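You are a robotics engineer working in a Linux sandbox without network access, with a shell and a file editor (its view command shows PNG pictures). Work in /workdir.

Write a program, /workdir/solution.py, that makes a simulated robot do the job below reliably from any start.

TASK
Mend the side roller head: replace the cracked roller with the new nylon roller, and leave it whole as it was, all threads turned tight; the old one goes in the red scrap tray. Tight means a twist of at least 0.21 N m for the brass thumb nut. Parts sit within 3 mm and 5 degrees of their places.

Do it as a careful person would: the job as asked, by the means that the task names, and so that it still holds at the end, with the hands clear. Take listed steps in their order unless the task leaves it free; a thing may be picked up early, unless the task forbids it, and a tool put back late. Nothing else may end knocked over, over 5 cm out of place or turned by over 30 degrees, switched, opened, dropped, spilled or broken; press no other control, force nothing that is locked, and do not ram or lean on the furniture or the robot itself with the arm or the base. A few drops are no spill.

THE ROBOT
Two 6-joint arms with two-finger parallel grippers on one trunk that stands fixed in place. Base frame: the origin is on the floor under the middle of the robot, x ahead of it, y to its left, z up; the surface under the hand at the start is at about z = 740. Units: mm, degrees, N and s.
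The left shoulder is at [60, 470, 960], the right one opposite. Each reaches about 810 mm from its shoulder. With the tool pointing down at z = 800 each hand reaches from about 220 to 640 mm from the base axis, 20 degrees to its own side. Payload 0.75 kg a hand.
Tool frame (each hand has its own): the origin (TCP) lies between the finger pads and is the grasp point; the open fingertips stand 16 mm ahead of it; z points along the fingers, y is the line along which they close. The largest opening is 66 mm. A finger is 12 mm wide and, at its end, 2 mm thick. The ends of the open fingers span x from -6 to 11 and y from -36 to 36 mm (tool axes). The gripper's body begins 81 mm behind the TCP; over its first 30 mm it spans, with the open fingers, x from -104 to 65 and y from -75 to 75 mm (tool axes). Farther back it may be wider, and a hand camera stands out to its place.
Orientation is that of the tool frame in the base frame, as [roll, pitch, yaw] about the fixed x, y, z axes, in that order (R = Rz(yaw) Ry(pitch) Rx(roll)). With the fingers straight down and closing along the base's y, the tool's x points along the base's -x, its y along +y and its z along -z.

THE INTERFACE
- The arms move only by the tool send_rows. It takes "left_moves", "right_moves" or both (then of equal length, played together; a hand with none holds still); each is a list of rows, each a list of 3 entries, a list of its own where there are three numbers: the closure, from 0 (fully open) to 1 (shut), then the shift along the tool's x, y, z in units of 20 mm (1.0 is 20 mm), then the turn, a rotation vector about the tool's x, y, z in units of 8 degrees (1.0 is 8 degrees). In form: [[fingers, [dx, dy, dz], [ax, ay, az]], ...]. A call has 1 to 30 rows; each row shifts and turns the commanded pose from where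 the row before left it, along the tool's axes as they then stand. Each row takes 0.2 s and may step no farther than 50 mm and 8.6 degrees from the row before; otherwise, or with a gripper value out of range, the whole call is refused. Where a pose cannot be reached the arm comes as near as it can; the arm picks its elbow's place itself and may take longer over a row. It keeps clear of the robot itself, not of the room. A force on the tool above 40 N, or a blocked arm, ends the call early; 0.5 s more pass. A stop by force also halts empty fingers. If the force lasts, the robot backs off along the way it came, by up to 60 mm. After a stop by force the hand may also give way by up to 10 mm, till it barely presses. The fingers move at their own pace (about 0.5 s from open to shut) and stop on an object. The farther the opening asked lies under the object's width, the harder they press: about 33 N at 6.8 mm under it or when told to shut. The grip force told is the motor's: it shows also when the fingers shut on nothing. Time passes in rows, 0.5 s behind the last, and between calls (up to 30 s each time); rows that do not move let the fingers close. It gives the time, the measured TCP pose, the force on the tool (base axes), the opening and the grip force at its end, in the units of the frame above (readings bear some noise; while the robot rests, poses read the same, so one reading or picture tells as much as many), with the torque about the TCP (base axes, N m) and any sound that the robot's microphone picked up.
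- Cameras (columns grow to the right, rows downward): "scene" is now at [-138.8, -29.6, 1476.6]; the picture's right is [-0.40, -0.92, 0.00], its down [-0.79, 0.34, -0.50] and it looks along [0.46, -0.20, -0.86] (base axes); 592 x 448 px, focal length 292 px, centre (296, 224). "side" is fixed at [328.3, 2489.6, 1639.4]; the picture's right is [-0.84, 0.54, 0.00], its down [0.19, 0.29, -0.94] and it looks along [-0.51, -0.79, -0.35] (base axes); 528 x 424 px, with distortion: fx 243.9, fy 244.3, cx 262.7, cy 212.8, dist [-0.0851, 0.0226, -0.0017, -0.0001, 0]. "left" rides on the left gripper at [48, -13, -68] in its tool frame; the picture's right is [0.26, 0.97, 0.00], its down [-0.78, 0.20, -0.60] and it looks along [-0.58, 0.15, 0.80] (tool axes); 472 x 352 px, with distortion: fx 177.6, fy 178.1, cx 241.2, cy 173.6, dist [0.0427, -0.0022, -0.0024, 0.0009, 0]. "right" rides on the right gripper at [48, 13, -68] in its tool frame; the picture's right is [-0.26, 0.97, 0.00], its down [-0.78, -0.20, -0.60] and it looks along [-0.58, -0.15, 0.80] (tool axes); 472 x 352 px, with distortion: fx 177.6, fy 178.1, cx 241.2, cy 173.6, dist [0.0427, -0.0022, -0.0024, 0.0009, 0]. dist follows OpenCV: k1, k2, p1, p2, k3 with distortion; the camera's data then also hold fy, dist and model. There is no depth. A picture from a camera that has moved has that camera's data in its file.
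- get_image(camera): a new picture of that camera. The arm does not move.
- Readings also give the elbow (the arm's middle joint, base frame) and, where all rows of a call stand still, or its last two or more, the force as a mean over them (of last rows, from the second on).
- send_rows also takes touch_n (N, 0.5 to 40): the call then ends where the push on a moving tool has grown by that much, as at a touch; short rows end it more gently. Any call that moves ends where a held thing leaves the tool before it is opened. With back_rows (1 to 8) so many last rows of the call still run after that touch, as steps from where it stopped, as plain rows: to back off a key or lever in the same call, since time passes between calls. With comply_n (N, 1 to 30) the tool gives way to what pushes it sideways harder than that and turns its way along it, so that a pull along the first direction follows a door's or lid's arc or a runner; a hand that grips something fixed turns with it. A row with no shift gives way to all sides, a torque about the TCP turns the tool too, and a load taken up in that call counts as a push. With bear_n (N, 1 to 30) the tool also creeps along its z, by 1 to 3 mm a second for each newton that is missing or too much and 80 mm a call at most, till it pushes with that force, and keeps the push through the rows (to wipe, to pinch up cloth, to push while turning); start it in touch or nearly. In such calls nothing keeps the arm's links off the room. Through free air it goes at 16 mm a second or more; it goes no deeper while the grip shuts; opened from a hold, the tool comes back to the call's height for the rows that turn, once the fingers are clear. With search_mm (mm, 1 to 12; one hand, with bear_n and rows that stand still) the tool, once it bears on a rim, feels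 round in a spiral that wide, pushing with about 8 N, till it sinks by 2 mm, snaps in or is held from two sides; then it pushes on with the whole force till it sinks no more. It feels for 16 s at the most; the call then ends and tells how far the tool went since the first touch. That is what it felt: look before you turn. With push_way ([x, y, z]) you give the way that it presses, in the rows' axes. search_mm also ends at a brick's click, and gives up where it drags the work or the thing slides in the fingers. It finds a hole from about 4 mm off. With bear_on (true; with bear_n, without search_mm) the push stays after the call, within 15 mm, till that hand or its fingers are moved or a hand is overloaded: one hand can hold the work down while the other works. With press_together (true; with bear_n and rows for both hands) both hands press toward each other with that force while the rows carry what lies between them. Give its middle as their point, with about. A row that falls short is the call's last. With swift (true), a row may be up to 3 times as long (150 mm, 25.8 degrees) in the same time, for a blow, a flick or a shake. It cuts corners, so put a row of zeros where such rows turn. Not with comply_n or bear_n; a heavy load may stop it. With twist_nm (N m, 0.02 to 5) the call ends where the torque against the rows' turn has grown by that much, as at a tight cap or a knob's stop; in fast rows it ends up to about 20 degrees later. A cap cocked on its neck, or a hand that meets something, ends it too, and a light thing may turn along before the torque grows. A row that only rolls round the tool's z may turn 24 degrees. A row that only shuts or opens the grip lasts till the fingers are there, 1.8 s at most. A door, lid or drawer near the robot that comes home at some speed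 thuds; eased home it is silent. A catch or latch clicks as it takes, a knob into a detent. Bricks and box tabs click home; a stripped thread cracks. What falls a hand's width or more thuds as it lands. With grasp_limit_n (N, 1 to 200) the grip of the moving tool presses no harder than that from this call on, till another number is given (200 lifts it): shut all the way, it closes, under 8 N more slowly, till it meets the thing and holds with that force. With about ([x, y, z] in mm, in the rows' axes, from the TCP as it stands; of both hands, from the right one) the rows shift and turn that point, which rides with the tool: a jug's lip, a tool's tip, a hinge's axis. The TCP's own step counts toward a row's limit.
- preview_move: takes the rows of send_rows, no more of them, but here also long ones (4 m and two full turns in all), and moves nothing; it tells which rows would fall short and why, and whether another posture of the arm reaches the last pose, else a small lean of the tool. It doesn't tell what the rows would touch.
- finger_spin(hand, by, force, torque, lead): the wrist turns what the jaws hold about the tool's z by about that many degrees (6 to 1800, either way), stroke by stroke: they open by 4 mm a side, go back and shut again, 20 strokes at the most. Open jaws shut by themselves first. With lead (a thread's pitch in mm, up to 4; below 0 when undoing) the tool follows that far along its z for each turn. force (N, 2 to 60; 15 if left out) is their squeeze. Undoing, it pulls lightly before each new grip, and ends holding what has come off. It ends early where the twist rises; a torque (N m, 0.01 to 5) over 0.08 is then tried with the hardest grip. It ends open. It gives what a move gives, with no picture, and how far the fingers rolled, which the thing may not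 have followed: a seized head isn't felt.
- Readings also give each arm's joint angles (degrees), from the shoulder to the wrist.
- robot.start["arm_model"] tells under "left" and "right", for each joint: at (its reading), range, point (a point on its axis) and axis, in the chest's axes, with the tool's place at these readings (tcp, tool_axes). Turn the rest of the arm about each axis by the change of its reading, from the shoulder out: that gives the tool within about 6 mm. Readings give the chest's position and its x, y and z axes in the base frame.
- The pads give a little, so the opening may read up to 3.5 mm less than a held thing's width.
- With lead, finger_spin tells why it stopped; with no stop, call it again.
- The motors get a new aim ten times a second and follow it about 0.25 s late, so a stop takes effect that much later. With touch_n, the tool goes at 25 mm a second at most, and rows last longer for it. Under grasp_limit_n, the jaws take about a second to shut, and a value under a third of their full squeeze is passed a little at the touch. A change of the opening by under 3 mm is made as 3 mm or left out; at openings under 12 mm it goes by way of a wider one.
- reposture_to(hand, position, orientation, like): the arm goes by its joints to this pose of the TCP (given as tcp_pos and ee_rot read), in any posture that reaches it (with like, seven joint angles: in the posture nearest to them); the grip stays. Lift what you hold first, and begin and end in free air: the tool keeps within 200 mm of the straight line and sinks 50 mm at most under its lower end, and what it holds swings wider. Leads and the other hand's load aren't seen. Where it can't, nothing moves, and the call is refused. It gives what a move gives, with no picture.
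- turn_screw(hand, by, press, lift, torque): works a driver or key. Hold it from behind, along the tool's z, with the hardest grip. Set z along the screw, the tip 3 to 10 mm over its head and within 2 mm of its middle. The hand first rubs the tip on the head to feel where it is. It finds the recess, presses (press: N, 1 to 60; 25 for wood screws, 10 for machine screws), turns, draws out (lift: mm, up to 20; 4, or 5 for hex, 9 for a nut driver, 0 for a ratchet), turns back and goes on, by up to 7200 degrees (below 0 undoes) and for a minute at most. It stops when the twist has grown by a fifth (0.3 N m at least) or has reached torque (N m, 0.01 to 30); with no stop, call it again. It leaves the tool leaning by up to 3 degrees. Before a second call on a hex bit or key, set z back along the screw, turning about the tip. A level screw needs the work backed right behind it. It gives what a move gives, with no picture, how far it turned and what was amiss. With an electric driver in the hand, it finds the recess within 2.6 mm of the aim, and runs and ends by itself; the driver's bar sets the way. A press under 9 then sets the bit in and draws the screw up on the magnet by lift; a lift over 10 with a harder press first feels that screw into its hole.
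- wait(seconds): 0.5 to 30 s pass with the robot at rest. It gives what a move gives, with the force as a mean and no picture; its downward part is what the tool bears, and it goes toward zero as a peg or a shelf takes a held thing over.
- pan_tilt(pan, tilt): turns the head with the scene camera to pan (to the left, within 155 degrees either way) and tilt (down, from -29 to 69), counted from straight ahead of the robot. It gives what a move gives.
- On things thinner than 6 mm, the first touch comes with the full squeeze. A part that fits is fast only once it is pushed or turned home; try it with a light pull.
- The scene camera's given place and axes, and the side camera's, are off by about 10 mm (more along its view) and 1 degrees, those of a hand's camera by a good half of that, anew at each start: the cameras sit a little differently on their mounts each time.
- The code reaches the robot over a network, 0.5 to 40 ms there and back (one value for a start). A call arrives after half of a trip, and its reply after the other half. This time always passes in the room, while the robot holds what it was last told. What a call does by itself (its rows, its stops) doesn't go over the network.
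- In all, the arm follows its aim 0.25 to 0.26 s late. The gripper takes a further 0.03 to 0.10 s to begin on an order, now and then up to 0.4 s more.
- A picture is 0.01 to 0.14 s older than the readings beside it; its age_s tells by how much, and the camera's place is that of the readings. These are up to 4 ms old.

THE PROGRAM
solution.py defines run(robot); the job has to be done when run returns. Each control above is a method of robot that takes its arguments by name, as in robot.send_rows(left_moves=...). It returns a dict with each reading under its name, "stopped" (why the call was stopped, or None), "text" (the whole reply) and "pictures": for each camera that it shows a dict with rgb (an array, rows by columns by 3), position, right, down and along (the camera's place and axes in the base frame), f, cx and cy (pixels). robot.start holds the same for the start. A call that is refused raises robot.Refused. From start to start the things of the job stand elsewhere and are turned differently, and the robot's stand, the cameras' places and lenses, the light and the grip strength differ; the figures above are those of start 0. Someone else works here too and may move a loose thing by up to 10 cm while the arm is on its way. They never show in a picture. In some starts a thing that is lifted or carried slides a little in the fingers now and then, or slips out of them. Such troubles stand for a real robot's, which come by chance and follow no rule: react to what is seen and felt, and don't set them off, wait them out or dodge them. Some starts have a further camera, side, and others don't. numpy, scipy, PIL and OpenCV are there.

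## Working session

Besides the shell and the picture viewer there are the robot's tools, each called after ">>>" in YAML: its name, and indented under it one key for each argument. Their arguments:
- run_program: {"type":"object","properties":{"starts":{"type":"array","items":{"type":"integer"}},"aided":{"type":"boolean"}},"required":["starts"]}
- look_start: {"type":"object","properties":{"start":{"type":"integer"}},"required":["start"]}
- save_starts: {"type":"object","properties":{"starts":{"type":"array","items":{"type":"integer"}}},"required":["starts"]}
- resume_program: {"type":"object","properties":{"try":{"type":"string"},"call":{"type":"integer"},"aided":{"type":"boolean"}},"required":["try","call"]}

Start 0 reads:
time_s: 0.0
left_tcp_pos: [279.3, 74.1, 1078.1]
left_ee_rot: [179.2, -0.4, 179.8]
left_ft_force: [-0.6, 0.2, -0.4]
left_moment: [-0.03, -0.02, 0.0]
left_width: 66.0
left_gripper_force: 0.1
left_joint angles: [61.0, 20.6, 0.0, 58.2, 0.0, 102.1, 60.8]
left_elbow: [138.0, 328.9, 1219.9]
right_tcp_pos: [410.4, -229.4, 1012.7]
right_ee_rot: [-179.5, -0.7, -179.8]
right_ft_force: [-1.1, 0.1, -0.8]
right_moment: [-0.03, 0.0, 0.03]
right_width: 66.0
right_gripper_force: 0.0
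right_joint angles: [34.5, 13.7, 0.0, 81.0, 0.0, 86.2, 34.2]
right_elbow: [166.0, -397.1, 1236.9]
chest position: [-0.0, -0.0, 960.0]
chest axes: [[1.0, 0.0, 0.0], [0.0, 1.0, 0.0], [0.0, 0.0, 1.0]]
head pan, tilt: [-23.5, 59.9]
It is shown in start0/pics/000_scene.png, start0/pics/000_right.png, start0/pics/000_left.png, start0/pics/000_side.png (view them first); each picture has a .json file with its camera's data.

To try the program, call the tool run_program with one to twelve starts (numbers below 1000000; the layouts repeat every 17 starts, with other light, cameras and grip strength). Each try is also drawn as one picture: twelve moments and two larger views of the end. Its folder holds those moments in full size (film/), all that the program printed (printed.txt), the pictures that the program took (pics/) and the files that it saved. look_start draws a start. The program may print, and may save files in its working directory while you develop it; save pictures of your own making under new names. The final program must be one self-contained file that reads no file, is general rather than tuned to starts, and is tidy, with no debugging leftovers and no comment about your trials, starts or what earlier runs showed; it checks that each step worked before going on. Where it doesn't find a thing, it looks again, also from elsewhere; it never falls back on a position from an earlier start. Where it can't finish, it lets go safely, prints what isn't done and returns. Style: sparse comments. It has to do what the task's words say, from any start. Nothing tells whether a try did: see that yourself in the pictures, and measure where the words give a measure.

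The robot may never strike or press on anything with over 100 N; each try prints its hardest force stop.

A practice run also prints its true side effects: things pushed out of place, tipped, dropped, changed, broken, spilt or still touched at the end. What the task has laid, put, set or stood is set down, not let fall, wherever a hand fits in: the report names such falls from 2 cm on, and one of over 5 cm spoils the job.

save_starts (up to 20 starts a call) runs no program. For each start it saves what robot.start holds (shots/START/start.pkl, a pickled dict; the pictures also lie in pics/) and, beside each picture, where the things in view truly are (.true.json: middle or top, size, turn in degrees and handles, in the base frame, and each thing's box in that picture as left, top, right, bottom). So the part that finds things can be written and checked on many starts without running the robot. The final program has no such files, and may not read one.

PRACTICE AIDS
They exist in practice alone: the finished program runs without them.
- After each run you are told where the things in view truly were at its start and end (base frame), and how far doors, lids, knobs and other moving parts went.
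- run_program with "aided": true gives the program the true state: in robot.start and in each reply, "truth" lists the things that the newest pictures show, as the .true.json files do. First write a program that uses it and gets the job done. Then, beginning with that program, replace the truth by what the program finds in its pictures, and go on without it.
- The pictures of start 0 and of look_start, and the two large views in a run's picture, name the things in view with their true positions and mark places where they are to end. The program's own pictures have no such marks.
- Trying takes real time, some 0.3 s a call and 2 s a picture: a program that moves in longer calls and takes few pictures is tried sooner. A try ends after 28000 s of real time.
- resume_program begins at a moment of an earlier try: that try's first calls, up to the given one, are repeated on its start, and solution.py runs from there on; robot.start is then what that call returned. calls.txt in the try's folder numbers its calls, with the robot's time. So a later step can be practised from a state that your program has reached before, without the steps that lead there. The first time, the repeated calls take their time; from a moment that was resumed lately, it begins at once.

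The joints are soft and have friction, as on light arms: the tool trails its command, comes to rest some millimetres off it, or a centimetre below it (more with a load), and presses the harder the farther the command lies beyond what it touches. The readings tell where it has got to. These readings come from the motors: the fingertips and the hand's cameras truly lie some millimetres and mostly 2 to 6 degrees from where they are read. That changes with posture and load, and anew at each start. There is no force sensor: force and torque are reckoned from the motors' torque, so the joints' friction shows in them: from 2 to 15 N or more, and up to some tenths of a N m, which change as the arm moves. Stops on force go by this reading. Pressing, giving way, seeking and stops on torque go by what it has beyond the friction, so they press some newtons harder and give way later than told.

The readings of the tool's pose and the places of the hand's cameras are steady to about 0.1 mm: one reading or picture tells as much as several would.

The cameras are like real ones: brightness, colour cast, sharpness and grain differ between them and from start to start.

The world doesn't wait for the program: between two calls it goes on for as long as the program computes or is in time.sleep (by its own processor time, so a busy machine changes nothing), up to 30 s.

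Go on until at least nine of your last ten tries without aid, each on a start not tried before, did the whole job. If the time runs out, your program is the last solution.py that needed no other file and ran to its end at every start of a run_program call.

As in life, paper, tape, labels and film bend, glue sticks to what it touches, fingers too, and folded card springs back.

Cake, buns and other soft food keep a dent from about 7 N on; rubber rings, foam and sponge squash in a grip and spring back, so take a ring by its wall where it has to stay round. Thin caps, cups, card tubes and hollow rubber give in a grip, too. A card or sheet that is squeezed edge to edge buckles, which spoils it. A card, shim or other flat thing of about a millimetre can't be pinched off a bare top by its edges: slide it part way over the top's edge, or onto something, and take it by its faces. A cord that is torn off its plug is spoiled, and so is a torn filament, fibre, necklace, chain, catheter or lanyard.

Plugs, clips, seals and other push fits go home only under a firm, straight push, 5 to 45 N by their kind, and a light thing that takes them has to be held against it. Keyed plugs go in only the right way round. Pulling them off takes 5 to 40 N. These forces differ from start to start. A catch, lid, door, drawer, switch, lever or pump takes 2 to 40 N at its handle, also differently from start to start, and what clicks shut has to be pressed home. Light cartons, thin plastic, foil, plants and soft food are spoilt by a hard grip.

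```bash
cd /workdir; ls -laR . | head -50; cat start0/pics/*.json; nproc; free -g; python3 -c "import cv2, scipy, numpy, sys; print(cv2.__version__, scipy.__version__, numpy.__version__, sys.version)"
```

```text
.:
total 16
drwxr-xr-x  4 agent agent 4096 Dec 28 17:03 .
drwxr-xr-x 22 root  root  4096 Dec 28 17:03 ..
drwxr-xr-x  2 agent agent 4096 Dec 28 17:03 pics
drwxr-xr-x  3 agent agent 4096 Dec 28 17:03 start0

./pics:
total 8
drwxr-xr-x 2 agent agent 4096 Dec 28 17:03 .
drwxr-xr-x 4 agent agent 4096 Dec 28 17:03 ..

./start0:
total 12
drwxr-xr-x 3 agent agent 4096 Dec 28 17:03 .
drwxr-xr-x 4 agent agent 4096 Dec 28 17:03 ..
drwxr-xr-x 2 agent agent 4096 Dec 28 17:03 pics

./start0/pics:
total 1252
drwxr-xr-x 2 agent agent   4096 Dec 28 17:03 .
drwxr-xr-x 3 agent agent   4096 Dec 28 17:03 ..
-rw-r--r-- 1 agent agent    271 Jan  1  1970 000_left.json
-rw-r--r-- 1 agent agent 234273 Jan  1  1970 000_left.png
-rw-r--r-- 1 agent agent    277 Jan  1  1970 000_right.json
-rw-r--r-- 1 agent agent 269710 Jan  1  1970 000_right.png
-rw-r--r-- 1 agent agent    197 Jan  1  1970 000_scene.json
-rw-r--r-- 1 agent agent 419014 Jan  1  1970 000_scene.png
-rw-r--r-- 1 agent agent    276 Jan  1  1970 000_side.json
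-rw-r--r-- 1 agent agent 324841 Jan  1  1970 000_side.png
{"position": [232.1, 61.0, 1146.3], "right": [-0.2504, 0.968, 0.0169], "down": [0.781, 0.1917, 0.5944], "along": [0.5721, 0.1621, -0.804], "f": 177.6, "cx": 241.2, "cy": 173.6, "fy": 178.1, "dist": [0.0427, -0.0022, -0.0024, 0.0009, 0], "model": "radial", "age_s": 0.129}{"position": [363.6, -216.4, 1080.9], "right": [0.2536, 0.9673, -0.0113], "down": [0.7833, -0.1985, 0.5892], "along": [0.5676, -0.1583, -0.8079], "f": 177.6, "cx": 241.2, "cy": 173.6, "fy": 178.1, "dist": [0.0427, -0.0022, -0.0024, 0.0009, 0], "model": "radial", "age_s": 0.13}{"position": [-138.8, -29.6, 1476.6], "right": [-0.3981, -0.9174, 0.0], "down": [-0.7934, 0.3443, -0.502], "along": [0.4605, -0.1998, -0.8649], "f": 292.1, "cx": 296.0, "cy": 224.0, "age_s": 0.131}{"position": [328.3, 2489.6, 1639.4], "right": [-0.8395, 0.5433, 0.0], "down": [0.1907, 0.2947, -0.9364], "along": [-0.5088, -0.7861, -0.351], "f": 243.9, "cx": 262.7, "cy": 212.8, "fy": 244.3, "dist": [-0.0851, 0.0226, -0.0017, -0.0001, 0], "model": "radial", "age_s": 0.122}2
               total        used        free      shared  buff/cache   available
Mem:               3           0           3           0           0           3
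Swap:              0           0           0
4.12.0 1.16.1 2.3.5 3.13.15 (main, Aug  5 2026, 12:25:43) [GCC 15.3.0]
```

View /workdir/start0/pics/000_scene.png

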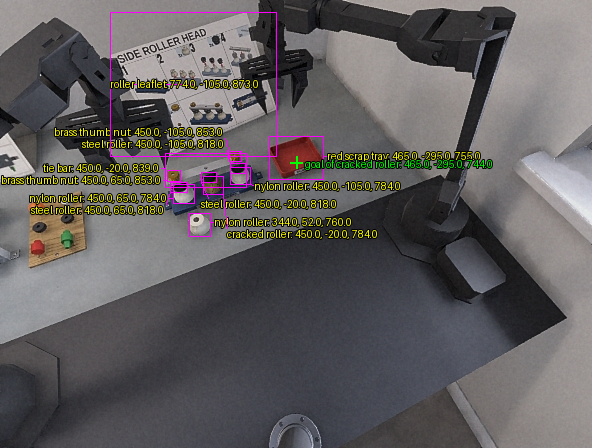

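View /workdir/start0/pics/000_right.png

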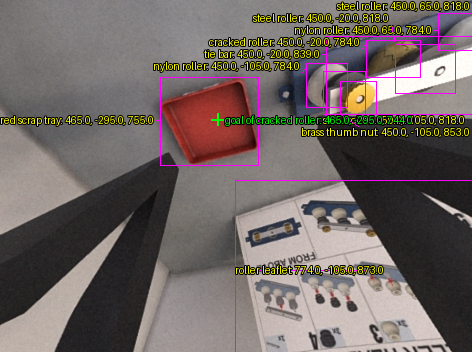

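View /workdir/start0/pics/000_left.png

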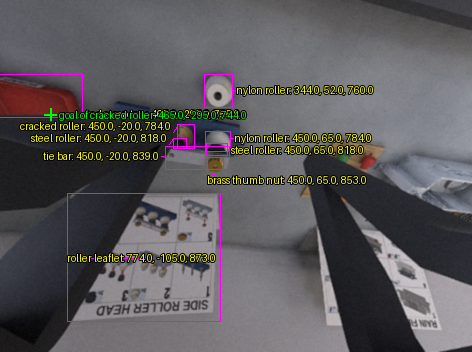

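View /workdir/start0/pics/000_side.png

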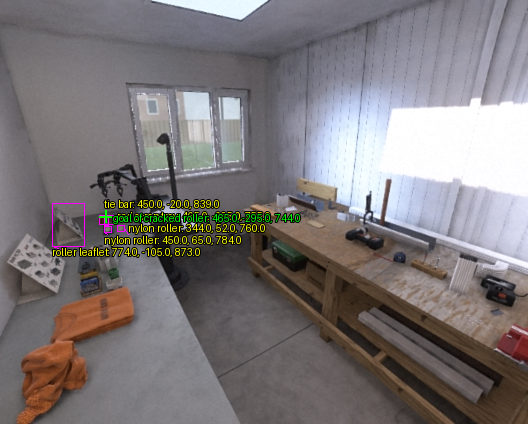

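>>> save_starts:
  starts: [0,1,2,3,4,5,6,7,8,9,10,11,12,13,14,15,16]

```text
shots/0: start.pkl, pics/000_scene.true.json, pics/000_right.true.json, pics/000_left.true.json, pics/000_side.true.json
shots/1: start.pkl, pics/000_scene.true.json, pics/000_right.true.json, pics/000_left.true.json, pics/000_side.true.json
shots/2: start.pkl, pics/000_scene.true.json, pics/000_right.true.json, pics/000_left.true.json, pics/000_side.true.json
shots/3: start.pkl, pics/000_scene.true.json, pics/000_right.true.json, pics/000_left.true.json, pics/000_side.true.json
shots/4: start.pkl, pics/000_scene.true.json, pics/000_right.true.json, pics/000_left.true.json, pics/000_side.true.json
shots/5: start.pkl, pics/000_scene.true.json, pics/000_right.true.json, pics/000_left.true.json, pics/000_side.true.json
shots/6: start.pkl, pics/000_scene.true.json, pics/000_right.true.json, pics/000_left.true.json, pics/000_side.true.json
shots/7: start.pkl, pics/000_scene.true.json, pics/000_right.true.json, pics/000_left.true.json, pics/000_side.true.json
shots/8: start.pkl, pics/000_scene.true.json, pics/000_right.true.json, pics/000_left.true.json, pics/000_side.true.json
shots/9: start.pkl, pics/000_scene.true.json, pics/000_right.true.json, pics/000_left.true.json, pics/000_side.true.json
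shots/10: start.pkl, pics/000_scene.true.json, pics/000_right.true.json, pics/000_left.true.json, pics/000_side.true.json
shots/11: start.pkl, pics/000_scene.true.json, pics/000_right.true.json, pics/000_left.true.json, pics/000_side.true.json
shots/12: start.pkl, pics/000_scene.true.json, pics/000_right.true.json, pics/000_left.true.json, pics/000_side.true.json
shots/13: start.pkl, pics/000_scene.true.json, pics/000_right.true.json, pics/000_left.true.json, pics/000_side.true.json
shots/14: start.pkl, pics/000_scene.true.json, pics/000_right.true.json, pics/000_left.true.json, pics/000_side.true.json
shots/15: start.pkl, pics/000_scene.true.json, pics/000_right.true.json, pics/000_left.true.json, pics/000_side.true.json
shots/16: start.pkl, pics/000_scene.true.json, pics/000_right.true.json, pics/000_left.true.json, pics/000_side.true.json
```

```bash
cd /workdir; ls shots/0 shots/0/pics; cat shots/0/pics/000_scene.true.json; echo; python3 -c "
import pickle
s=pickle.load(open('shots/0/start.pkl','rb'))
for k,v in s.items():
    if k=='pictures':
        for c,p in v.items(): print(c,{a:(b if a!='rgb' else b.shape) for a,b in p.items()})
    else: print(k,':',v)
"
```

```text
shots/0:
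pics
start.pkl

shots/0/pics:
000_left.json
000_left.png
000_left.true.json
000_right.json
000_right.png
000_right.true.json
000_scene.json
000_scene.png
000_scene.true.json
000_side.json
000_side.png
000_side.true.json
{"time_s": 0.0, "things": [{"name": "nylon roller", "centre": [450.0, 65.0, 784.0], "size": [56.0, 56.0, 40.0], "yaw": -90.0, "tilt": 0, "foot_top_z": [764.0, 804.0], "box": [173, 184, 194, 203]}, {"name": "steel roller", "centre": [450.0, 65.0, 818.0], "size": [46.0, 46.0, 28.0], "yaw": -90.0, "tilt": 0, "foot_top_z": [804.0, 832.0], "box": [170, 182, 187, 192]}, {"name": "nylon roller", "centre": [344.0, 52.0, 760.0], "size": [56.0, 56.0, 40.0], "yaw": 110.0, "tilt": 0, "foot_top_z": [740.0, 780.0], "box": [189, 213, 210, 236]}, {"name": "steel roller", "centre": [450.0, -20.0, 818.0], "size": [46.0, 46.0, 28.0], "yaw": -90.0, "tilt": 0, "foot_top_z": [804.0, 832.0], "box": [201, 172, 216, 182]}, {"name": "nylon roller", "centre": [450.0, -105.0, 784.0], "size": [56.0, 56.0, 40.0], "yaw": -90.0, "tilt": 0, "foot_top_z": [764.0, 804.0], "box": [230, 167, 250, 184]}, {"name": "steel roller", "centre": [450.0, -105.0, 818.0], "size": [46.0, 46.0, 28.0], "yaw": -90.0, "tilt": 0, "foot_top_z": [804.0, 832.0], "box": [230, 163, 245, 173]}, {"name": "tie bar", "centre": [450.0, -20.0, 839.0], "size": [220.0, 28.0, 12.0], "yaw": -90.0, "tilt": 0, "foot_top_z": [833.0, 845.0], "box": [165, 153, 246, 187]}, {"name": "brass thumb nut", "centre": [450.0, 65.0, 853.0], "size": [30.0, 30.0, 16.0], "yaw": -90.0, "tilt": 0, "foot_top_z": [845.0, 861.0], "box": [167, 170, 180, 181]}, {"name": "brass thumb nut", "centre": [450.0, -105.0, 853.0], "size": [30.0, 30.0, 16.0], "yaw": -90.0, "tilt": 0, "foot_top_z": [845.0, 861.0], "box": [229, 151, 241, 161]}, {"name": "cracked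 roller", "centre": [450.0, -20.0, 784.0], "size": [56.0, 56.0, 40.0], "yaw": -90.0, "tilt": 0, "foot_top_z": [764.0, 804.0], "box": [203, 176, 223, 194]}, {"name": "former scrap", "top": [465.0, -295.0, 744.0], "size": [134.0, 114.0], "yaw": -90.0}, {"name": "red scrap tray", "centre": [465.0, -295.0, 755.0], "size": [140.0, 120.0, 30.0], "yaw": -90.0, "tilt": 0, "foot_top_z": [740.0, 770.0], "box": [269, 136, 323, 179]}, {"name": "roller leaflet", "centre": [774.0, -105.0, 873.0], "size": [420.0, 193.0, 265.0], "yaw": -80.0, "tilt": 0, "foot_top_z": [740.0, 1005.0], "box": [110, 12, 276, 156]}]}
stopped : None
text : time_s: 0.0
left_tcp_pos: [279.3, 74.1, 1078.1]
left_ee_rot: [179.2, -0.4, 179.8]
left_ft_force: [-0.6, 0.2, -0.4]
left_moment: [-0.03, -0.02, 0.0]
left_width: 66.0
left_gripper_force: 0.1
left_joint angles: [61.0, 20.6, 0.0, 58.2, 0.0, 102.1, 60.8]
left_elbow: [138.0, 328.9, 1219.9]
right_tcp_pos: [410.4, -229.4, 1012.7]
right_ee_rot: [-179.5, -0.7, -179.8]
right_ft_force: [-1.1, 0.1, -0.8]
right_moment: [-0.03, 0.0, 0.03]
right_width: 66.0
right_gripper_force: 0.0
right_joint angles: [34.5, 13.7, 0.0, 81.0, 0.0, 86.2, 34.2]
right_elbow: [166.0, -397.1, 1236.9]
chest position: [-0.0, -0.0, 960.0]
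chest axes: [[1.0, 0.0, 0.0], [0.0, 1.0, 0.0], [0.0, 0.0, 1.0]]
head pan, tilt: [-23.5, 59.9]
time_s : 0.0
left_tcp_pos : [279.3, 74.1, 1078.1]
left_ee_rot : [179.2, -0.4, 179.8]
left_ft_force : [-0.6, 0.2, -0.4]
left_moment : [-0.03, -0.02, 0.0]
left_width : 66.0
left_gripper_force : 0.1
left_joint angles : [61.0, 20.6, 0.0, 58.2, 0.0, 102.1, 60.8]
left_elbow : [138.0, 328.9, 1219.9]
right_tcp_pos : [410.4, -229.4, 1012.7]
right_ee_rot : [-179.5, -0.7, -179.8]
right_ft_force : [-1.1, 0.1, -0.8]
right_moment : [-0.03, 0.0, 0.03]
right_width : 66.0
right_gripper_force : 0.0
right_joint angles : [34.5, 13.7, 0.0, 81.0, 0.0, 86.2, 34.2]
right_elbow : [166.0, -397.1, 1236.9]
chest position : [-0.0, -0.0, 960.0]
chest axes : [[1.0, 0.0, 0.0], [0.0, 1.0, 0.0], [0.0, 0.0, 1.0]]
head pan, tilt : [-23.5, 59.9]
scene {'position': array([-138.8,  -29.6, 1476.6]), 'right': array([-0.3981, -0.9174,  0.    ]), 'down': array([-0.7934,  0.3443, -0.502 ]), 'along': array([ 0.4605, -0.1998, -0.8649]), 'f': 292.1, 'cx': 296.0, 'cy': 224.0, 'age_s': 0.131, 'rgb': (448, 592, 3)}
right {'position': array([ 363.6, -216.4, 1080.9]), 'right': array([ 0.2536,  0.9673, -0.0113]), 'down': array([ 0.7833, -0.1985,  0.5892]), 'along': array([ 0.5676, -0.1583, -0.8079]), 'f': 177.6, 'cx': 241.2, 'cy': 173.6, 'fy': 178.1, 'dist': array([ 0.0427, -0.0022, -0.0024,  0.0009,  0.    ]), 'model': 'radial', 'age_s': 0.13, 'rgb': (352, 472, 3)}
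left {'position': array([ 232.1,   61. , 1146.3]), 'right': array([-0.2504,  0.968 ,  0.0169]), 'down': array([0.781 , 0.1917, 0.5944]), 'along': array([ 0.5721,  0.1621, -0.804 ]), 'f': 177.6, 'cx': 241.2, 'cy': 173.6, 'fy': 178.1, 'dist': array([ 0.0427, -0.0022, -0.0024,  0.0009,  0.    ]), 'model': 'radial', 'age_s': 0.129, 'rgb': (352, 472, 3)}
side {'position': array([ 328.3, 2489.6, 1639.4]), 'right': array([-0.8395,  0.5433,  0.    ]), 'down': array([ 0.1907,  0.2947, -0.9364]), 'along': array([-0.5088, -0.7861, -0.351 ]), 'f': 243.9, 'cx': 262.7, 'cy': 212.8, 'fy': 244.3, 'dist': array([-0.0851,  0.0226, -0.0017, -0.0001,  0.    ]), 'model': 'radial', 'age_s': 0.122, 'rgb': (424, 528, 3)}
arm_model : {'left': {'at': [61.04, 20.61, 0.01, 58.24, 0.02, 102.09, 60.78], 'range': [[-175.0, 175.0], [-104.0, 70.0], [0.0, 0.0], [2.0, 178.0], [-175.0, 175.0], [-105.0, 126.0], [-175.0, 175.0]], 'point': [[60.0, 470.0, -48.0], [60.0, 470.0, 0.0], [60.0, 470.0, 0.0], [138.1, 328.8, 259.8], [233.1, 157.1, 298.5], [280.7, 71.3, 317.8], [279.8, 72.8, 213.1]], 'axis': [[0.0, 0.0, -1.0], [0.875, 0.4842, 0.0], [0.0, 0.0, 0.0], [0.875, 0.4842, 0.0], [-0.4751, 0.8585, -0.1932], [0.875, 0.4841, -0.0003], [0.0083, -0.0144, 0.9999]], 'slides': [False, False, False, False, False, False, False], 'tcp': [279.1, 74.1, 118.1], 'tool_axes': [[-1.0, 0.0038, 0.0076], [0.0039, 0.9999, 0.0143], [-0.0075, 0.0144, -0.9999]]}, 'right': {'at': [34.49, 13.74, 0.0, 81.01, -0.03, 86.17, 34.24], 'range': [[-175.0, 175.0], [-104.0, 70.0], [0.0, 0.0], [2.0, 178.0], [-175.0, 175.0], [-105.0, 126.0], [-175.0, 175.0]], 'point': [[60.0, -470.0, -48.1], [60.0, -470.0, 0.0], [60.0, -470.0, 0.0], [166.4, -396.9, 277.3], [330.7, -284.0, 260.7], [412.8, -227.6, 252.4], [411.5, -228.6, 147.7]], 'axis': [[0.0, 0.0,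 1.0], [-0.5663, 0.8242, 0.0], [0.0, 0.0, 0.0], [-0.5663, 0.8242, 0.0], [0.8213, 0.5644, -0.0829], [-0.5664, 0.8242, -0.0005], [-0.0131, -0.0096, -0.9999]], 'slides': [False, False, False, False, False, False, False], 'tcp': [410.3, -229.5, 52.7], 'tool_axes': [[-0.9999, -0.0037, 0.0123], [-0.0038, 0.9999, -0.0095], [-0.0123, -0.0096, -0.9999]]}}
```

```bash
cd /workdir; mkdir -p tmp; python3 -c "
import pickle, json, numpy as np
from PIL import Image
for i in range(17):
    s=pickle.load(open(f'shots/{i}/start.pkl','rb'))
    t=json.load(open(f'shots/{i}/pics/000_scene.true.json'))
    print('==',i, s['left_tcp_pos'],s['left_ee_rot'],s['right_tcp_pos'],s['right_ee_rot'], [l for l in s['text'].split('\n') if 'head' in l or 'chest pos' in l], s['arm_model']['left']['point'][1], {c:(p['rgb'].shape[:2],p['f']) for c,p in s['pictures'].items()})
    for th in t['things']:
        print('   ',th['name'],th.get('centre',th.get('top')),th['size'],th['yaw'])
"
```

```text
== 0 [279.3, 74.1, 1078.1] [179.2, -0.4, 179.8] [410.4, -229.4, 1012.7] [-179.5, -0.7, -179.8] ['chest position: [-0.0, -0.0, 960.0]', 'head pan, tilt: [-23.5, 59.9]'] [60.0, 470.0, 0.0] {'scene': ((448, 592), 292.1), 'right': ((352, 472), 177.6), 'left': ((352, 472), 177.6), 'side': ((424, 528), 243.9)}
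    nylon roller [450.0, 65.0, 784.0] [56.0, 56.0, 40.0] -90.0
    steel roller [450.0, 65.0, 818.0] [46.0, 46.0, 28.0] -90.0
    nylon roller [344.0, 52.0, 760.0] [56.0, 56.0, 40.0] 110.0
    steel roller [450.0, -20.0, 818.0] [46.0, 46.0, 28.0] -90.0
    nylon roller [450.0, -105.0, 784.0] [56.0, 56.0, 40.0] -90.0
    steel roller [450.0, -105.0, 818.0] [46.0, 46.0, 28.0] -90.0
    tie bar [450.0, -20.0, 839.0] [220.0, 28.0, 12.0] -90.0
    brass thumb nut [450.0, 65.0, 853.0] [30.0, 30.0, 16.0] -90.0
    brass thumb nut [450.0, -105.0, 853.0] [30.0, 30.0, 16.0] -90.0
    cracked roller [450.0, -20.0, 784.0] [56.0, 56.0, 40.0] -90.0
    former scrap [465.0, -295.0, 744.0] [134.0, 114.0] -90.0
    red scrap tray [465.0, -295.0, 755.0] [140.0, 120.0, 30.0] -90.0
    roller leaflet [774.0, -105.0, 873.0] [420.0, 193.0, 265.0] -80.0
== 1 [278.7, 75.3, 1056.1] [179.2, -0.6, 179.9] [308.8, -171.7, 1113.8] [-179.3, -0.6, -179.8] ['chest position: [0.1, -0.0, 960.0]'] [60.0, 470.0, 0.0] {'scene': ((448, 592), 339.0), 'right': ((352, 472), 177.6), 'left': ((352, 472), 177.6), 'side': ((424, 528), 346.0)}
    nylon roller [450.0, 15.0, 784.0] [56.0, 56.0, 40.0] -90.0
    steel roller [450.0, 15.0, 818.0] [46.0, 46.0, 28.0] -90.0
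    nylon roller [576.0, 161.0, 760.0] [56.0, 56.0, 40.0] 5.0
    nylon roller [450.0, -155.0, 784.0] [56.0, 56.0, 40.0] -90.0
    steel roller [450.0, -155.0, 818.0] [46.0, 46.0, 28.0] -90.0
    tie bar [450.0, -70.0, 839.0] [220.0, 28.0, 12.0] -90.0
    brass thumb nut [450.0, 15.0, 853.0] [30.0, 30.0, 16.0] -90.0
    brass thumb nut [450.0, -155.0, 853.0] [30.0, 30.0, 16.0] -90.0
    cracked roller [450.0, -70.0, 784.0] [56.0, 56.0, 40.0] -90.0
    former scrap [465.0, -345.0, 744.0] [134.0, 114.0] -90.0
    hose spigot [433.0, 336.0, 765.0] [26.0, 26.0, 54.0] -90.0
    red scrap tray [465.0, -345.0, 755.0] [140.0, 120.0, 30.0] -90.0
== 2 [289.2, 4.7, 1068.0] [179.6, -0.1, 179.7] [394.6, -326.0, 1069.6] [-179.7, -0.7, -180.0] ['chest position: [-0.1, -0.1, 959.9]'] [60.0, 470.0, 0.0] {'scene': ((448, 592), 313.0), 'right': ((352, 472), 177.6), 'left': ((352, 472), 177.6), 'side': ((424, 528), 269.7)}
    nylon roller [500.0, -35.0, 784.0] [56.0, 56.0, 40.0] -90.0
    steel roller [500.0, -35.0, 818.0] [46.0, 46.0, 28.0] -90.0
    nylon roller [403.0, 45.0, 760.0] [56.0, 56.0, 40.0] -115.0
    steel roller [500.0, -120.0, 818.0] [46.0, 46.0, 28.0] -90.0
    nylon roller [500.0, -205.0, 784.0] [56.0, 56.0, 40.0] -90.0
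    steel roller [500.0, -205.0, 818.0] [46.0, 46.0, 28.0] -90.0
    tie bar [500.0, -120.0, 839.0] [220.0, 28.0, 12.0] -90.0
    brass thumb nut [500.0, -35.0, 853.0] [30.0, 30.0, 16.0] -90.0
    cracked roller [500.0, -120.0, 784.0] [56.0, 56.0, 40.0] -90.0
    former scrap [515.0, -395.0, 744.0] [134.0, 114.0] -90.0
    red scrap tray [515.0, -395.0, 755.0] [140.0, 120.0, 30.0] -90.0
== 3 [348.5, 52.8, 1011.4] [179.1, -0.6, 179.8] [337.0, -247.3, 1063.9] [-179.4, -0.6, -179.9] ['chest position: [0.2, -0.1, 959.9]'] [60.0, 470.0, 0.0] {'scene': ((448, 592), 324.1), 'right': ((352, 472), 177.6), 'left': ((352, 472), 177.6), 'side': ((424, 528), 296.5)}
    nylon roller [450.0, 15.0, 784.0] [56.0, 56.0, 40.0] -90.0
    steel roller [450.0, 15.0, 818.0] [46.0, 46.0, 28.0] -90.0
    nylon roller [286.0, 33.0, 760.0] [56.0, 56.0, 40.0] 145.0
    steel roller [450.0, -70.0, 818.0] [46.0, 46.0, 28.0] -90.0
    nylon roller [450.0, -155.0, 784.0] [56.0, 56.0, 40.0] -90.0
    steel roller [450.0, -155.0, 818.0] [46.0, 46.0, 28.0] -90.0
    tie bar [450.0, -70.0, 839.0] [220.0, 28.0, 12.0] -90.0
    brass thumb nut [450.0, 15.0, 853.0] [30.0, 30.0, 16.0] -90.0
    brass thumb nut [450.0, -155.0, 853.0] [30.0, 30.0, 16.0] -90.0
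    cracked roller [450.0, -70.0, 784.0] [56.0, 56.0, 40.0] -90.0
    former scrap [465.0, -345.0, 744.0] [134.0, 114.0] -90.0
    red scrap tray [465.0, -345.0, 755.0] [140.0, 120.0, 30.0] -90.0
    hose spigot [433.0, 336.0, 765.0] [26.0, 26.0, 54.0] -90.0
    black thumb nut [510.0, 336.0, 756.0] [30.0, 30.0, 16.0] 90.0
    drain plug [443.0, 408.0, 765.0] [26.0, 26.0, 35.0] -90.0
== 4 [278.9, 75.7, 1065.7] [179.1, -0.4, 179.9] [323.4, -141.5, 1040.5] [-179.3, -0.6, -179.8] ['chest position: [-0.0, 0.1, 960.0]'] [60.0, 470.0, 0.0] {'scene': ((448, 592), 593.6), 'right': ((352, 472), 177.6), 'left': ((352, 472), 177.6), 'side': ((424, 528), 450.4)}
    nylon roller [450.0, 65.0, 784.0] [56.0, 56.0, 40.0] -90.0
    steel roller [450.0, 65.0, 818.0] [46.0, 46.0, 28.0] -90.0
    nylon roller [471.0, 291.0, 760.0] [56.0, 56.0, 40.0] 99.0
    steel roller [450.0, -20.0, 818.0] [46.0, 46.0, 28.0] -90.0
    nylon roller [450.0, -105.0, 784.0] [56.0, 56.0, 40.0] -90.0
    steel roller [450.0, -105.0, 818.0] [46.0, 46.0, 28.0] -90.0
    tie bar [450.0, -20.0, 839.0] [220.0, 28.0, 12.0] -90.0
    brass thumb nut [450.0, 65.0, 853.0] [30.0, 30.0, 16.0] -90.0
    brass thumb nut [450.0, -105.0, 853.0] [30.0, 30.0, 16.0] -90.0
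    cracked roller [450.0, -20.0, 784.0] [56.0, 56.0, 40.0] -90.0
    former scrap [465.0, -295.0, 744.0] [134.0, 114.0] -90.0
    red scrap tray [465.0, -295.0, 755.0] [140.0, 120.0, 30.0] -90.0
== 5 [286.5, -27.0, 1011.0] [179.1, -0.5, 179.7] [357.5, -359.9, 1077.1] [-180.0, -0.7, -179.9] ['chest position: [0.1, -0.0, 959.9]'] [60.0, 470.0, 0.0] {'scene': ((448, 592), 323.7), 'right': ((352, 472), 177.6), 'left': ((352, 472), 177.6), 'side': ((424, 528), 262.6)}
    nylon roller [450.0, -85.0, 784.0] [56.0, 56.0, 40.0] -90.0
    steel roller [450.0, -85.0, 818.0] [46.0, 46.0, 28.0] -90.0
    nylon roller [338.0, 68.0, 760.0] [56.0, 56.0, 40.0] -166.0
    steel roller [450.0, -170.0, 818.0] [46.0, 46.0, 28.0] -90.0
    nylon roller [450.0, -255.0, 784.0] [56.0, 56.0, 40.0] -90.0
    steel roller [450.0, -255.0, 818.0] [46.0, 46.0, 28.0] -90.0
    tie bar [450.0, -170.0, 839.0] [220.0, 28.0, 12.0] -90.0
    brass thumb nut [450.0, -85.0, 853.0] [30.0, 30.0, 16.0] -90.0
    brass thumb nut [450.0, -255.0, 853.0] [30.0, 30.0, 16.0] -90.0
    cracked roller [450.0, -170.0, 784.0] [56.0, 56.0, 40.0] -90.0
    former scrap [465.0, -445.0, 744.0] [134.0, 114.0] -90.0
    red scrap tray [465.0, -445.0, 755.0] [140.0, 120.0, 30.0] -90.0
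    hose spigot [433.0, 236.0, 765.0] [26.0, 26.0, 54.0] -90.0
    drain plug [443.0, 308.0, 765.0] [26.0, 26.0, 35.0] -90.0
== 6 [346.1, 66.6, 1011.4] [179.2, -0.6, 179.8] [351.8, -225.7, 1079.7] [-179.4, -0.6, -179.9] ['chest position: [-0.2, -0.2, 960.0]'] [60.0, 470.0, 0.0] {'scene': ((448, 592), 330.6), 'right': ((352, 472), 177.6), 'left': ((352, 472), 177.6), 'side': ((424, 528), 368.7)}
    nylon roller [450.0, 15.0, 784.0] [56.0, 56.0, 40.0] -90.0
    steel roller [450.0, 15.0, 818.0] [46.0, 46.0, 28.0] -90.0
    nylon roller [617.0, 103.0, 760.0] [56.0, 56.0, 40.0] 130.0
    steel roller [450.0, -70.0, 818.0] [46.0, 46.0, 28.0] -90.0
    nylon roller [450.0, -155.0, 784.0] [56.0, 56.0, 40.0] -90.0
    steel roller [450.0, -155.0, 818.0] [46.0, 46.0, 28.0] -90.0
    tie bar [450.0, -70.0, 839.0] [220.0, 28.0, 12.0] -90.0
    brass thumb nut [450.0, 15.0, 853.0] [30.0, 30.0, 16.0] -90.0
    brass thumb nut [450.0, -155.0, 853.0] [30.0, 30.0, 16.0] -90.0
    cracked roller [450.0, -70.0, 784.0] [56.0, 56.0, 40.0] -90.0
    former scrap [465.0, -345.0, 744.0] [134.0, 114.0] -90.0
    red scrap tray [465.0, -345.0, 755.0] [140.0, 120.0, 30.0] -90.0
    hose spigot [433.0, 336.0, 765.0] [26.0, 26.0, 54.0] -90.0
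    drain plug [443.0, 408.0, 765.0] [26.0, 26.0, 35.0] -90.0
    vent cap [573.0, 336.0, 757.0] [24.0, 24.0, 19.0] 90.0
== 7 [286.0, 37.9, 1077.6] [179.2, -0.5, 179.7] [292.4, -199.3, 1132.4] [-179.4, -0.5, -179.9] ['chest position: [0.1, 0.0, 960.2]'] [60.0, 470.0, 0.0] {'scene': ((448, 592), 314.9), 'right': ((352, 472), 177.6), 'left': ((352, 472), 177.6), 'side': ((424, 528), 302.5)}
    nylon roller [500.0, 15.0, 784.0] [56.0, 56.0, 40.0] -90.0
    steel roller [500.0, 15.0, 818.0] [46.0, 46.0, 28.0] -90.0
    nylon roller [378.0, 53.0, 760.0] [56.0, 56.0, 40.0] 25.0
    steel roller [500.0, -70.0, 818.0] [46.0, 46.0, 28.0] -90.0
    nylon roller [500.0, -155.0, 784.0] [56.0, 56.0, 40.0] -90.0
    steel roller [500.0, -155.0, 818.0] [46.0, 46.0, 28.0] -90.0
    tie bar [500.0, -70.0, 839.0] [220.0, 28.0, 12.0] -90.0
    brass thumb nut [500.0, 15.0, 853.0] [30.0, 30.0, 16.0] -90.0
    brass thumb nut [500.0, -155.0, 853.0] [30.0, 30.0, 16.0] -90.0
    cracked roller [500.0, -70.0, 784.0] [56.0, 56.0, 40.0] -90.0
    former scrap [515.0, -345.0, 744.0] [134.0, 114.0] -90.0
== 8 [331.8, 119.9, 1012.4] [179.3, -0.5, 179.8] [369.8, -192.2, 1012.8] [-179.5, -0.7, -179.7] ['chest position: [0.1, -0.2, 959.9]'] [60.0, 470.0, 0.0] {'scene': ((448, 592), 365.1), 'right': ((352, 472), 177.6), 'left': ((352, 472), 177.6), 'side': ((424, 528), 252.8)}
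    nylon roller [450.0, 65.0, 784.0] [56.0, 56.0, 40.0] -90.0
    steel roller [450.0, 65.0, 818.0] [46.0, 46.0, 28.0] -90.0
    nylon roller [304.0, -39.0, 760.0] [56.0, 56.0, 40.0] 97.0
    steel roller [450.0, -20.0, 818.0] [46.0, 46.0, 28.0] -90.0
    nylon roller [450.0, -105.0, 784.0] [56.0, 56.0, 40.0] -90.0
    steel roller [450.0, -105.0, 818.0] [46.0, 46.0, 28.0] -90.0
    tie bar [450.0, -20.0, 839.0] [220.0, 28.0, 12.0] -90.0
    brass thumb nut [450.0, 65.0, 853.0] [30.0, 30.0, 16.0] -90.0
    brass thumb nut [450.0, -105.0, 853.0] [30.0, 30.0, 16.0] -90.0
    cracked roller [450.0, -20.0, 784.0] [56.0, 56.0, 40.0] -90.0
    former scrap [465.0, -295.0, 744.0] [134.0, 114.0] -90.0
    red scrap tray [465.0, -295.0, 755.0] [140.0, 120.0, 30.0] -90.0
    hose spigot [433.0, 386.0, 765.0] [26.0, 26.0, 54.0] -90.0
    drain plug [442.0, 458.0, 765.0] [26.0, 26.0, 35.0] -90.0
== 9 [268.1, 107.4, 1085.2] [179.3, -0.4, 179.8] [315.0, -158.1, 1059.3] [-179.5, -0.6, -179.7] ['chest position: [-0.0, -0.1, 959.9]'] [60.0, 470.0, 0.0] {'scene': ((448, 592), 300.9), 'right': ((352, 472), 177.6), 'left': ((352, 472), 177.6), 'side': ((424, 528), 292.6)}
    nylon roller [450.0, 65.0, 784.0] [56.0, 56.0, 40.0] -90.0
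    steel roller [450.0, 65.0, 818.0] [46.0, 46.0, 28.0] -90.0
    nylon roller [483.0, 229.0, 760.0] [56.0, 56.0, 40.0] -70.0
    steel roller [450.0, -20.0, 818.0] [46.0, 46.0, 28.0] -90.0
    nylon roller [450.0, -105.0, 784.0] [56.0, 56.0, 40.0] -90.0
    steel roller [450.0, -105.0, 818.0] [46.0, 46.0, 28.0] -90.0
    tie bar [450.0, -20.0, 839.0] [220.0, 28.0, 12.0] -90.0
    brass thumb nut [450.0, 65.0, 853.0] [30.0, 30.0, 16.0] -90.0
    brass thumb nut [450.0, -105.0, 853.0] [30.0, 30.0, 16.0] -90.0
    cracked roller [450.0, -20.0, 784.0] [56.0, 56.0, 40.0] -90.0
    former scrap [465.0, -295.0, 744.0] [134.0, 114.0] -90.0
    red scrap tray [465.0, -295.0, 755.0] [140.0, 120.0, 30.0] -90.0
    roller leaflet [663.0, 23.0, 873.0] [420.0, 193.0, 265.0] -86.0
== 10 [342.6, 79.5, 1011.7] [179.4, -0.7, 179.7] [312.8, -164.2, 1091.6] [-179.4, -0.5, -179.8] ['chest position: [-0.0, 0.0, 960.1]', 'head pan, tilt: [-5.9, 62.6]'] [60.0, 470.0, 0.0] {'scene': ((448, 592), 262.5), 'right': ((352, 472), 177.6), 'left': ((352, 472), 177.6), 'side': ((424, 528), 251.7)}
    nylon roller [450.0, 15.0, 784.0] [56.0, 56.0, 40.0] -90.0
    steel roller [450.0, 15.0, 818.0] [46.0, 46.0, 28.0] -90.0
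    nylon roller [303.0, 232.0, 760.0] [56.0, 56.0, 40.0] 49.0
    steel roller [450.0, -70.0, 818.0] [46.0, 46.0, 28.0] -90.0
    nylon roller [450.0, -155.0, 784.0] [56.0, 56.0, 40.0] -90.0
    steel roller [450.0, -155.0, 818.0] [46.0, 46.0, 28.0] -90.0
    tie bar [450.0, -70.0, 839.0] [220.0, 28.0, 12.0] -90.0
    brass thumb nut [450.0, 15.0, 853.0] [30.0, 30.0, 16.0] -90.0
    brass thumb nut [450.0, -155.0, 853.0] [30.0, 30.0, 16.0] -90.0
    cracked roller [450.0, -70.0, 784.0] [56.0, 56.0, 40.0] -90.0
    former scrap [465.0, -345.0, 744.0] [134.0, 114.0] -90.0
    hose spigot [433.0, 336.0, 765.0] [26.0, 26.0, 54.0] -90.0
    black thumb nut [510.0, 336.0, 756.0] [30.0, 30.0, 16.0] 90.0
    red scrap tray [465.0, -345.0, 755.0] [140.0, 120.0, 30.0] -90.0
    drain plug [443.0, 408.0, 765.0] [26.0, 26.0, 35.0] -90.0
    vent cap [573.0, 336.0, 757.0] [24.0, 24.0, 19.0] 90.0
== 11 [346.4, 64.8, 1011.9] [179.2, -0.6, 179.7] [345.0, -235.4, 1066.2] [-179.4, -0.6, -179.8] ['chest position: [-0.1, 0.1, 960.2]', 'head pan, tilt: [-13.7, 55.6]'] [60.0, 470.0, 0.0] {'scene': ((448, 592), 272.7), 'right': ((352, 472), 177.6), 'left': ((352, 472), 177.6), 'side': ((424, 528), 260.5)}
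    nylon roller [450.0, 65.0, 784.0] [56.0, 56.0, 40.0] -90.0
    steel roller [450.0, 65.0, 818.0] [46.0, 46.0, 28.0] -90.0
    nylon roller [350.0, 74.0, 760.0] [56.0, 56.0, 40.0] 55.0
    steel roller [450.0, -20.0, 818.0] [46.0, 46.0, 28.0] -90.0
    nylon roller [450.0, -105.0, 784.0] [56.0, 56.0, 40.0] -90.0
    steel roller [450.0, -105.0, 818.0] [46.0, 46.0, 28.0] -90.0
    tie bar [450.0, -20.0, 839.0] [220.0, 28.0, 12.0] -90.0
    brass thumb nut [450.0, 65.0, 853.0] [30.0, 30.0, 16.0] -90.0
    brass thumb nut [450.0, -105.0, 853.0] [30.0, 30.0, 16.0] -90.0
    cracked roller [450.0, -20.0, 784.0] [56.0, 56.0, 40.0] -90.0
    former scrap [465.0, -295.0, 744.0] [134.0, 114.0] -90.0
    red scrap tray [465.0, -295.0, 755.0] [140.0, 120.0, 30.0] -90.0
    hose spigot [433.0, 386.0, 765.0] [26.0, 26.0, 54.0] -90.0
    black thumb nut [510.0, 386.0, 756.0] [30.0, 30.0, 16.0] 90.0
== 12 [348.9, 49.3, 1011.8] [179.2, -0.5, 179.8] [341.6, -239.9, 1093.2] [-179.5, -0.7, -179.8] ['chest position: [-0.1, -0.1, 959.9]', 'head pan, tilt: [-5.9, 41.6]'] [60.0, 470.0, 0.0] {'scene': ((448, 592), 241.4), 'right': ((352, 472), 177.6), 'left': ((352, 472), 177.6), 'side': ((424, 528), 231.2)}
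    nylon roller [450.0, 15.0, 784.0] [56.0, 56.0, 40.0] -90.0
    steel roller [450.0, 15.0, 818.0] [46.0, 46.0, 28.0] -90.0
    nylon roller [338.0, 94.0, 760.0] [56.0, 56.0, 40.0] -35.0
    steel roller [450.0, -70.0, 818.0] [46.0, 46.0, 28.0] -90.0
    nylon roller [450.0, -155.0, 784.0] [56.0, 56.0, 40.0] -90.0
    steel roller [450.0, -155.0, 818.0] [46.0, 46.0, 28.0] -90.0
    tie bar [450.0, -70.0, 839.0] [220.0, 28.0, 12.0] -90.0
    brass thumb nut [450.0, 15.0, 853.0] [30.0, 30.0, 16.0] -90.0
    brass thumb nut [450.0, -155.0, 853.0] [30.0, 30.0, 16.0] -90.0
    cracked roller [450.0, -70.0, 784.0] [56.0, 56.0, 40.0] -90.0
    former scrap [465.0, -345.0, 744.0] [134.0, 114.0] -90.0
    red scrap tray [465.0, -345.0, 755.0] [140.0, 120.0, 30.0] -90.0
    hose spigot [433.0, 336.0, 765.0] [26.0, 26.0, 54.0] -90.0
    black thumb nut [510.0, 336.0, 756.0] [30.0, 30.0, 16.0] 90.0
    roller leaflet [710.0, -37.0, 873.0] [420.0, 193.0, 265.0] -71.0
    vent cap [573.0, 336.0, 757.0] [24.0, 24.0, 19.0] 90.0
== 13 [286.1, 33.8, 1072.0] [179.2, -0.5, 179.7] [364.0, -204.1, 1052.3] [-179.4, -0.6, -179.7] ['chest position: [0.1, 0.1, 960.0]'] [60.0, 470.0, 0.0] {'scene': ((448, 592), 288.4), 'right': ((352, 472), 177.6), 'left': ((352, 472), 177.6), 'side': ((424, 528), 276.3)}
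    nylon roller [450.0, 15.0, 784.0] [56.0, 56.0, 40.0] -90.0
    steel roller [450.0, 15.0, 818.0] [46.0, 46.0, 28.0] -90.0
    nylon roller [400.0, 114.0, 760.0] [56.0, 56.0, 40.0] 136.0
    steel roller [450.0, -70.0, 818.0] [46.0, 46.0, 28.0] -90.0
    nylon roller [450.0, -155.0, 784.0] [56.0, 56.0, 40.0] -90.0
    steel roller [450.0, -155.0, 818.0] [46.0, 46.0, 28.0] -90.0
    tie bar [450.0, -70.0, 839.0] [220.0, 28.0, 12.0] -90.0
    brass thumb nut [450.0, 15.0, 853.0] [30.0, 30.0, 16.0] -90.0
    brass thumb nut [450.0, -155.0, 853.0] [30.0, 30.0, 16.0] -90.0
    cracked roller [450.0, -70.0, 784.0] [56.0, 56.0, 40.0] -90.0
    former scrap [465.0, -345.0, 744.0] [134.0, 114.0] -90.0
    red scrap tray [465.0, -345.0, 755.0] [140.0, 120.0, 30.0] -90.0
== 14 [347.6, 55.1, 1011.2] [179.2, -0.6, 179.8] [431.4, -274.4, 1012.9] [-179.5, -0.7, -179.8] ['chest position: [-0.0, 0.0, 960.0]'] [60.0, 470.0, 0.0] {'scene': ((448, 592), 328.3), 'right': ((352, 472), 177.6), 'left': ((352, 472), 177.6), 'side': ((424, 528), 453.1)}
    nylon roller [450.0, 15.0, 784.0] [56.0, 56.0, 40.0] -90.0
    steel roller [450.0, 15.0, 818.0] [46.0, 46.0, 28.0] -90.0
    nylon roller [333.0, 153.0, 760.0] [56.0, 56.0, 40.0] -20.0
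    steel roller [450.0, -70.0, 818.0] [46.0, 46.0, 28.0] -90.0
    nylon roller [450.0, -155.0, 784.0] [56.0, 56.0, 40.0] -90.0
    steel roller [450.0, -155.0, 818.0] [46.0, 46.0, 28.0] -90.0
    tie bar [450.0, -70.0, 839.0] [220.0, 28.0, 12.0] -90.0
    brass thumb nut [450.0, 15.0, 853.0] [30.0, 30.0, 16.0] -90.0
    brass thumb nut [450.0, -155.0, 853.0] [30.0, 30.0, 16.0] -90.0
    cracked roller [450.0, -70.0, 784.0] [56.0, 56.0, 40.0] -90.0
    former scrap [465.0, -345.0, 744.0] [134.0, 114.0] -90.0
    red scrap tray [465.0, -345.0, 755.0] [140.0, 120.0, 30.0] -90.0
    roller leaflet [724.0, -206.0, 873.0] [420.0, 193.0, 265.0] -105.0
    hose spigot [433.0, 336.0, 765.0] [26.0, 26.0, 54.0] -90.0
    black thumb nut [510.0, 336.0, 756.0] [30.0, 30.0, 16.0] 90.0
== 15 [284.7, 48.7, 1050.0] [179.1, -0.4, 179.8] [351.7, -225.1, 1036.3] [-179.5, -0.7, -179.8] ['chest position: [0.1, 0.0, 960.3]'] [60.0, 470.0, 0.0] {'scene': ((448, 592), 332.2), 'right': ((352, 472), 177.6), 'left': ((352, 472), 177.6), 'side': ((424, 528), 449.4)}
    nylon roller [450.0, 15.0, 784.0] [56.0, 56.0, 40.0] -90.0
    steel roller [450.0, 15.0, 818.0] [46.0, 46.0, 28.0] -90.0
    nylon roller [466.0, 149.0, 760.0] [56.0, 56.0, 40.0] 89.0
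    steel roller [450.0, -70.0, 818.0] [46.0, 46.0, 28.0] -90.0
    nylon roller [450.0, -155.0, 784.0] [56.0, 56.0, 40.0] -90.0
    steel roller [450.0, -155.0, 818.0] [46.0, 46.0, 28.0] -90.0
    tie bar [450.0, -70.0, 839.0] [220.0, 28.0, 12.0] -90.0
    brass thumb nut [450.0, 15.0, 853.0] [30.0, 30.0, 16.0] -90.0
    brass thumb nut [450.0, -155.0, 853.0] [30.0, 30.0, 16.0] -90.0
    cracked roller [450.0, -70.0, 784.0] [56.0, 56.0, 40.0] -90.0
    former scrap [465.0, -345.0, 744.0] [134.0, 114.0] -90.0
    red scrap tray [465.0, -345.0, 755.0] [140.0, 120.0, 30.0] -90.0
    hose spigot [433.0, 336.0, 765.0] [26.0, 26.0, 54.0] -90.0
== 16 [346.6, 63.5, 1011.8] [179.2, -0.5, 179.8] [334.8, -250.5, 1088.9] [-179.6, -0.5, -179.7] ['chest position: [0.1, -0.2, 960.0]'] [60.0, 470.0, 0.0] {'scene': ((448, 592), 438.1), 'right': ((352, 472), 177.6), 'left': ((352, 472), 177.6), 'side': ((424, 528), 329.0)}
    nylon roller [500.0, 15.0, 784.0] [56.0, 56.0, 40.0] -90.0
    steel roller [500.0, 15.0, 818.0] [46.0, 46.0, 28.0] -90.0
    nylon roller [541.0, 160.0, 760.0] [56.0, 56.0, 40.0] 70.0
    nylon roller [500.0, -155.0, 784.0] [56.0, 56.0, 40.0] -90.0
    steel roller [500.0, -155.0, 818.0] [46.0, 46.0, 28.0] -90.0
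    tie bar [500.0, -70.0, 839.0] [220.0, 28.0, 12.0] -90.0
    brass thumb nut [500.0, 15.0, 853.0] [30.0, 30.0, 16.0] -90.0
    brass thumb nut [500.0, -155.0, 853.0] [30.0, 30.0, 16.0] -90.0
    cracked roller [500.0, -70.0, 784.0] [56.0, 56.0, 40.0] -90.0
    former scrap [515.0, -345.0, 744.0] [134.0, 114.0] -90.0
    hose spigot [483.0, 336.0, 765.0] [26.0, 26.0, 54.0] -90.0
    red scrap tray [515.0, -345.0, 755.0] [140.0, 120.0, 30.0] -90.0
    roller leaflet [719.0, 5.0, 873.0] [420.0, 193.0, 265.0] -92.0
    drain plug [492.0, 408.0, 765.0] [26.0, 26.0, 35.0] -90.0
```

```bash
cd /workdir; python3 -c "
import pickle, json, numpy as np
from PIL import Image
ims=[pickle.load(open(f'shots/{i}/start.pkl','rb'))['pictures']['scene']['rgb'] for i in range(17)]
for k in range(3):
    W=Image.new('RGB',(640*3,480*2))
    for j,i in enumerate(range(k*6,min(17,k*6+6))):
        W.paste(Image.fromarray(ims[i]),((j%3)*640,(j//3)*480))
    W.save(f'tmp/sc{k}.png')
Image.fromarray(ims[0]).crop((90,0,350,260)).resize((1300,1300),Image.LANCZOS).save('tmp/z0.png')
"
```

```text
(no output)
```

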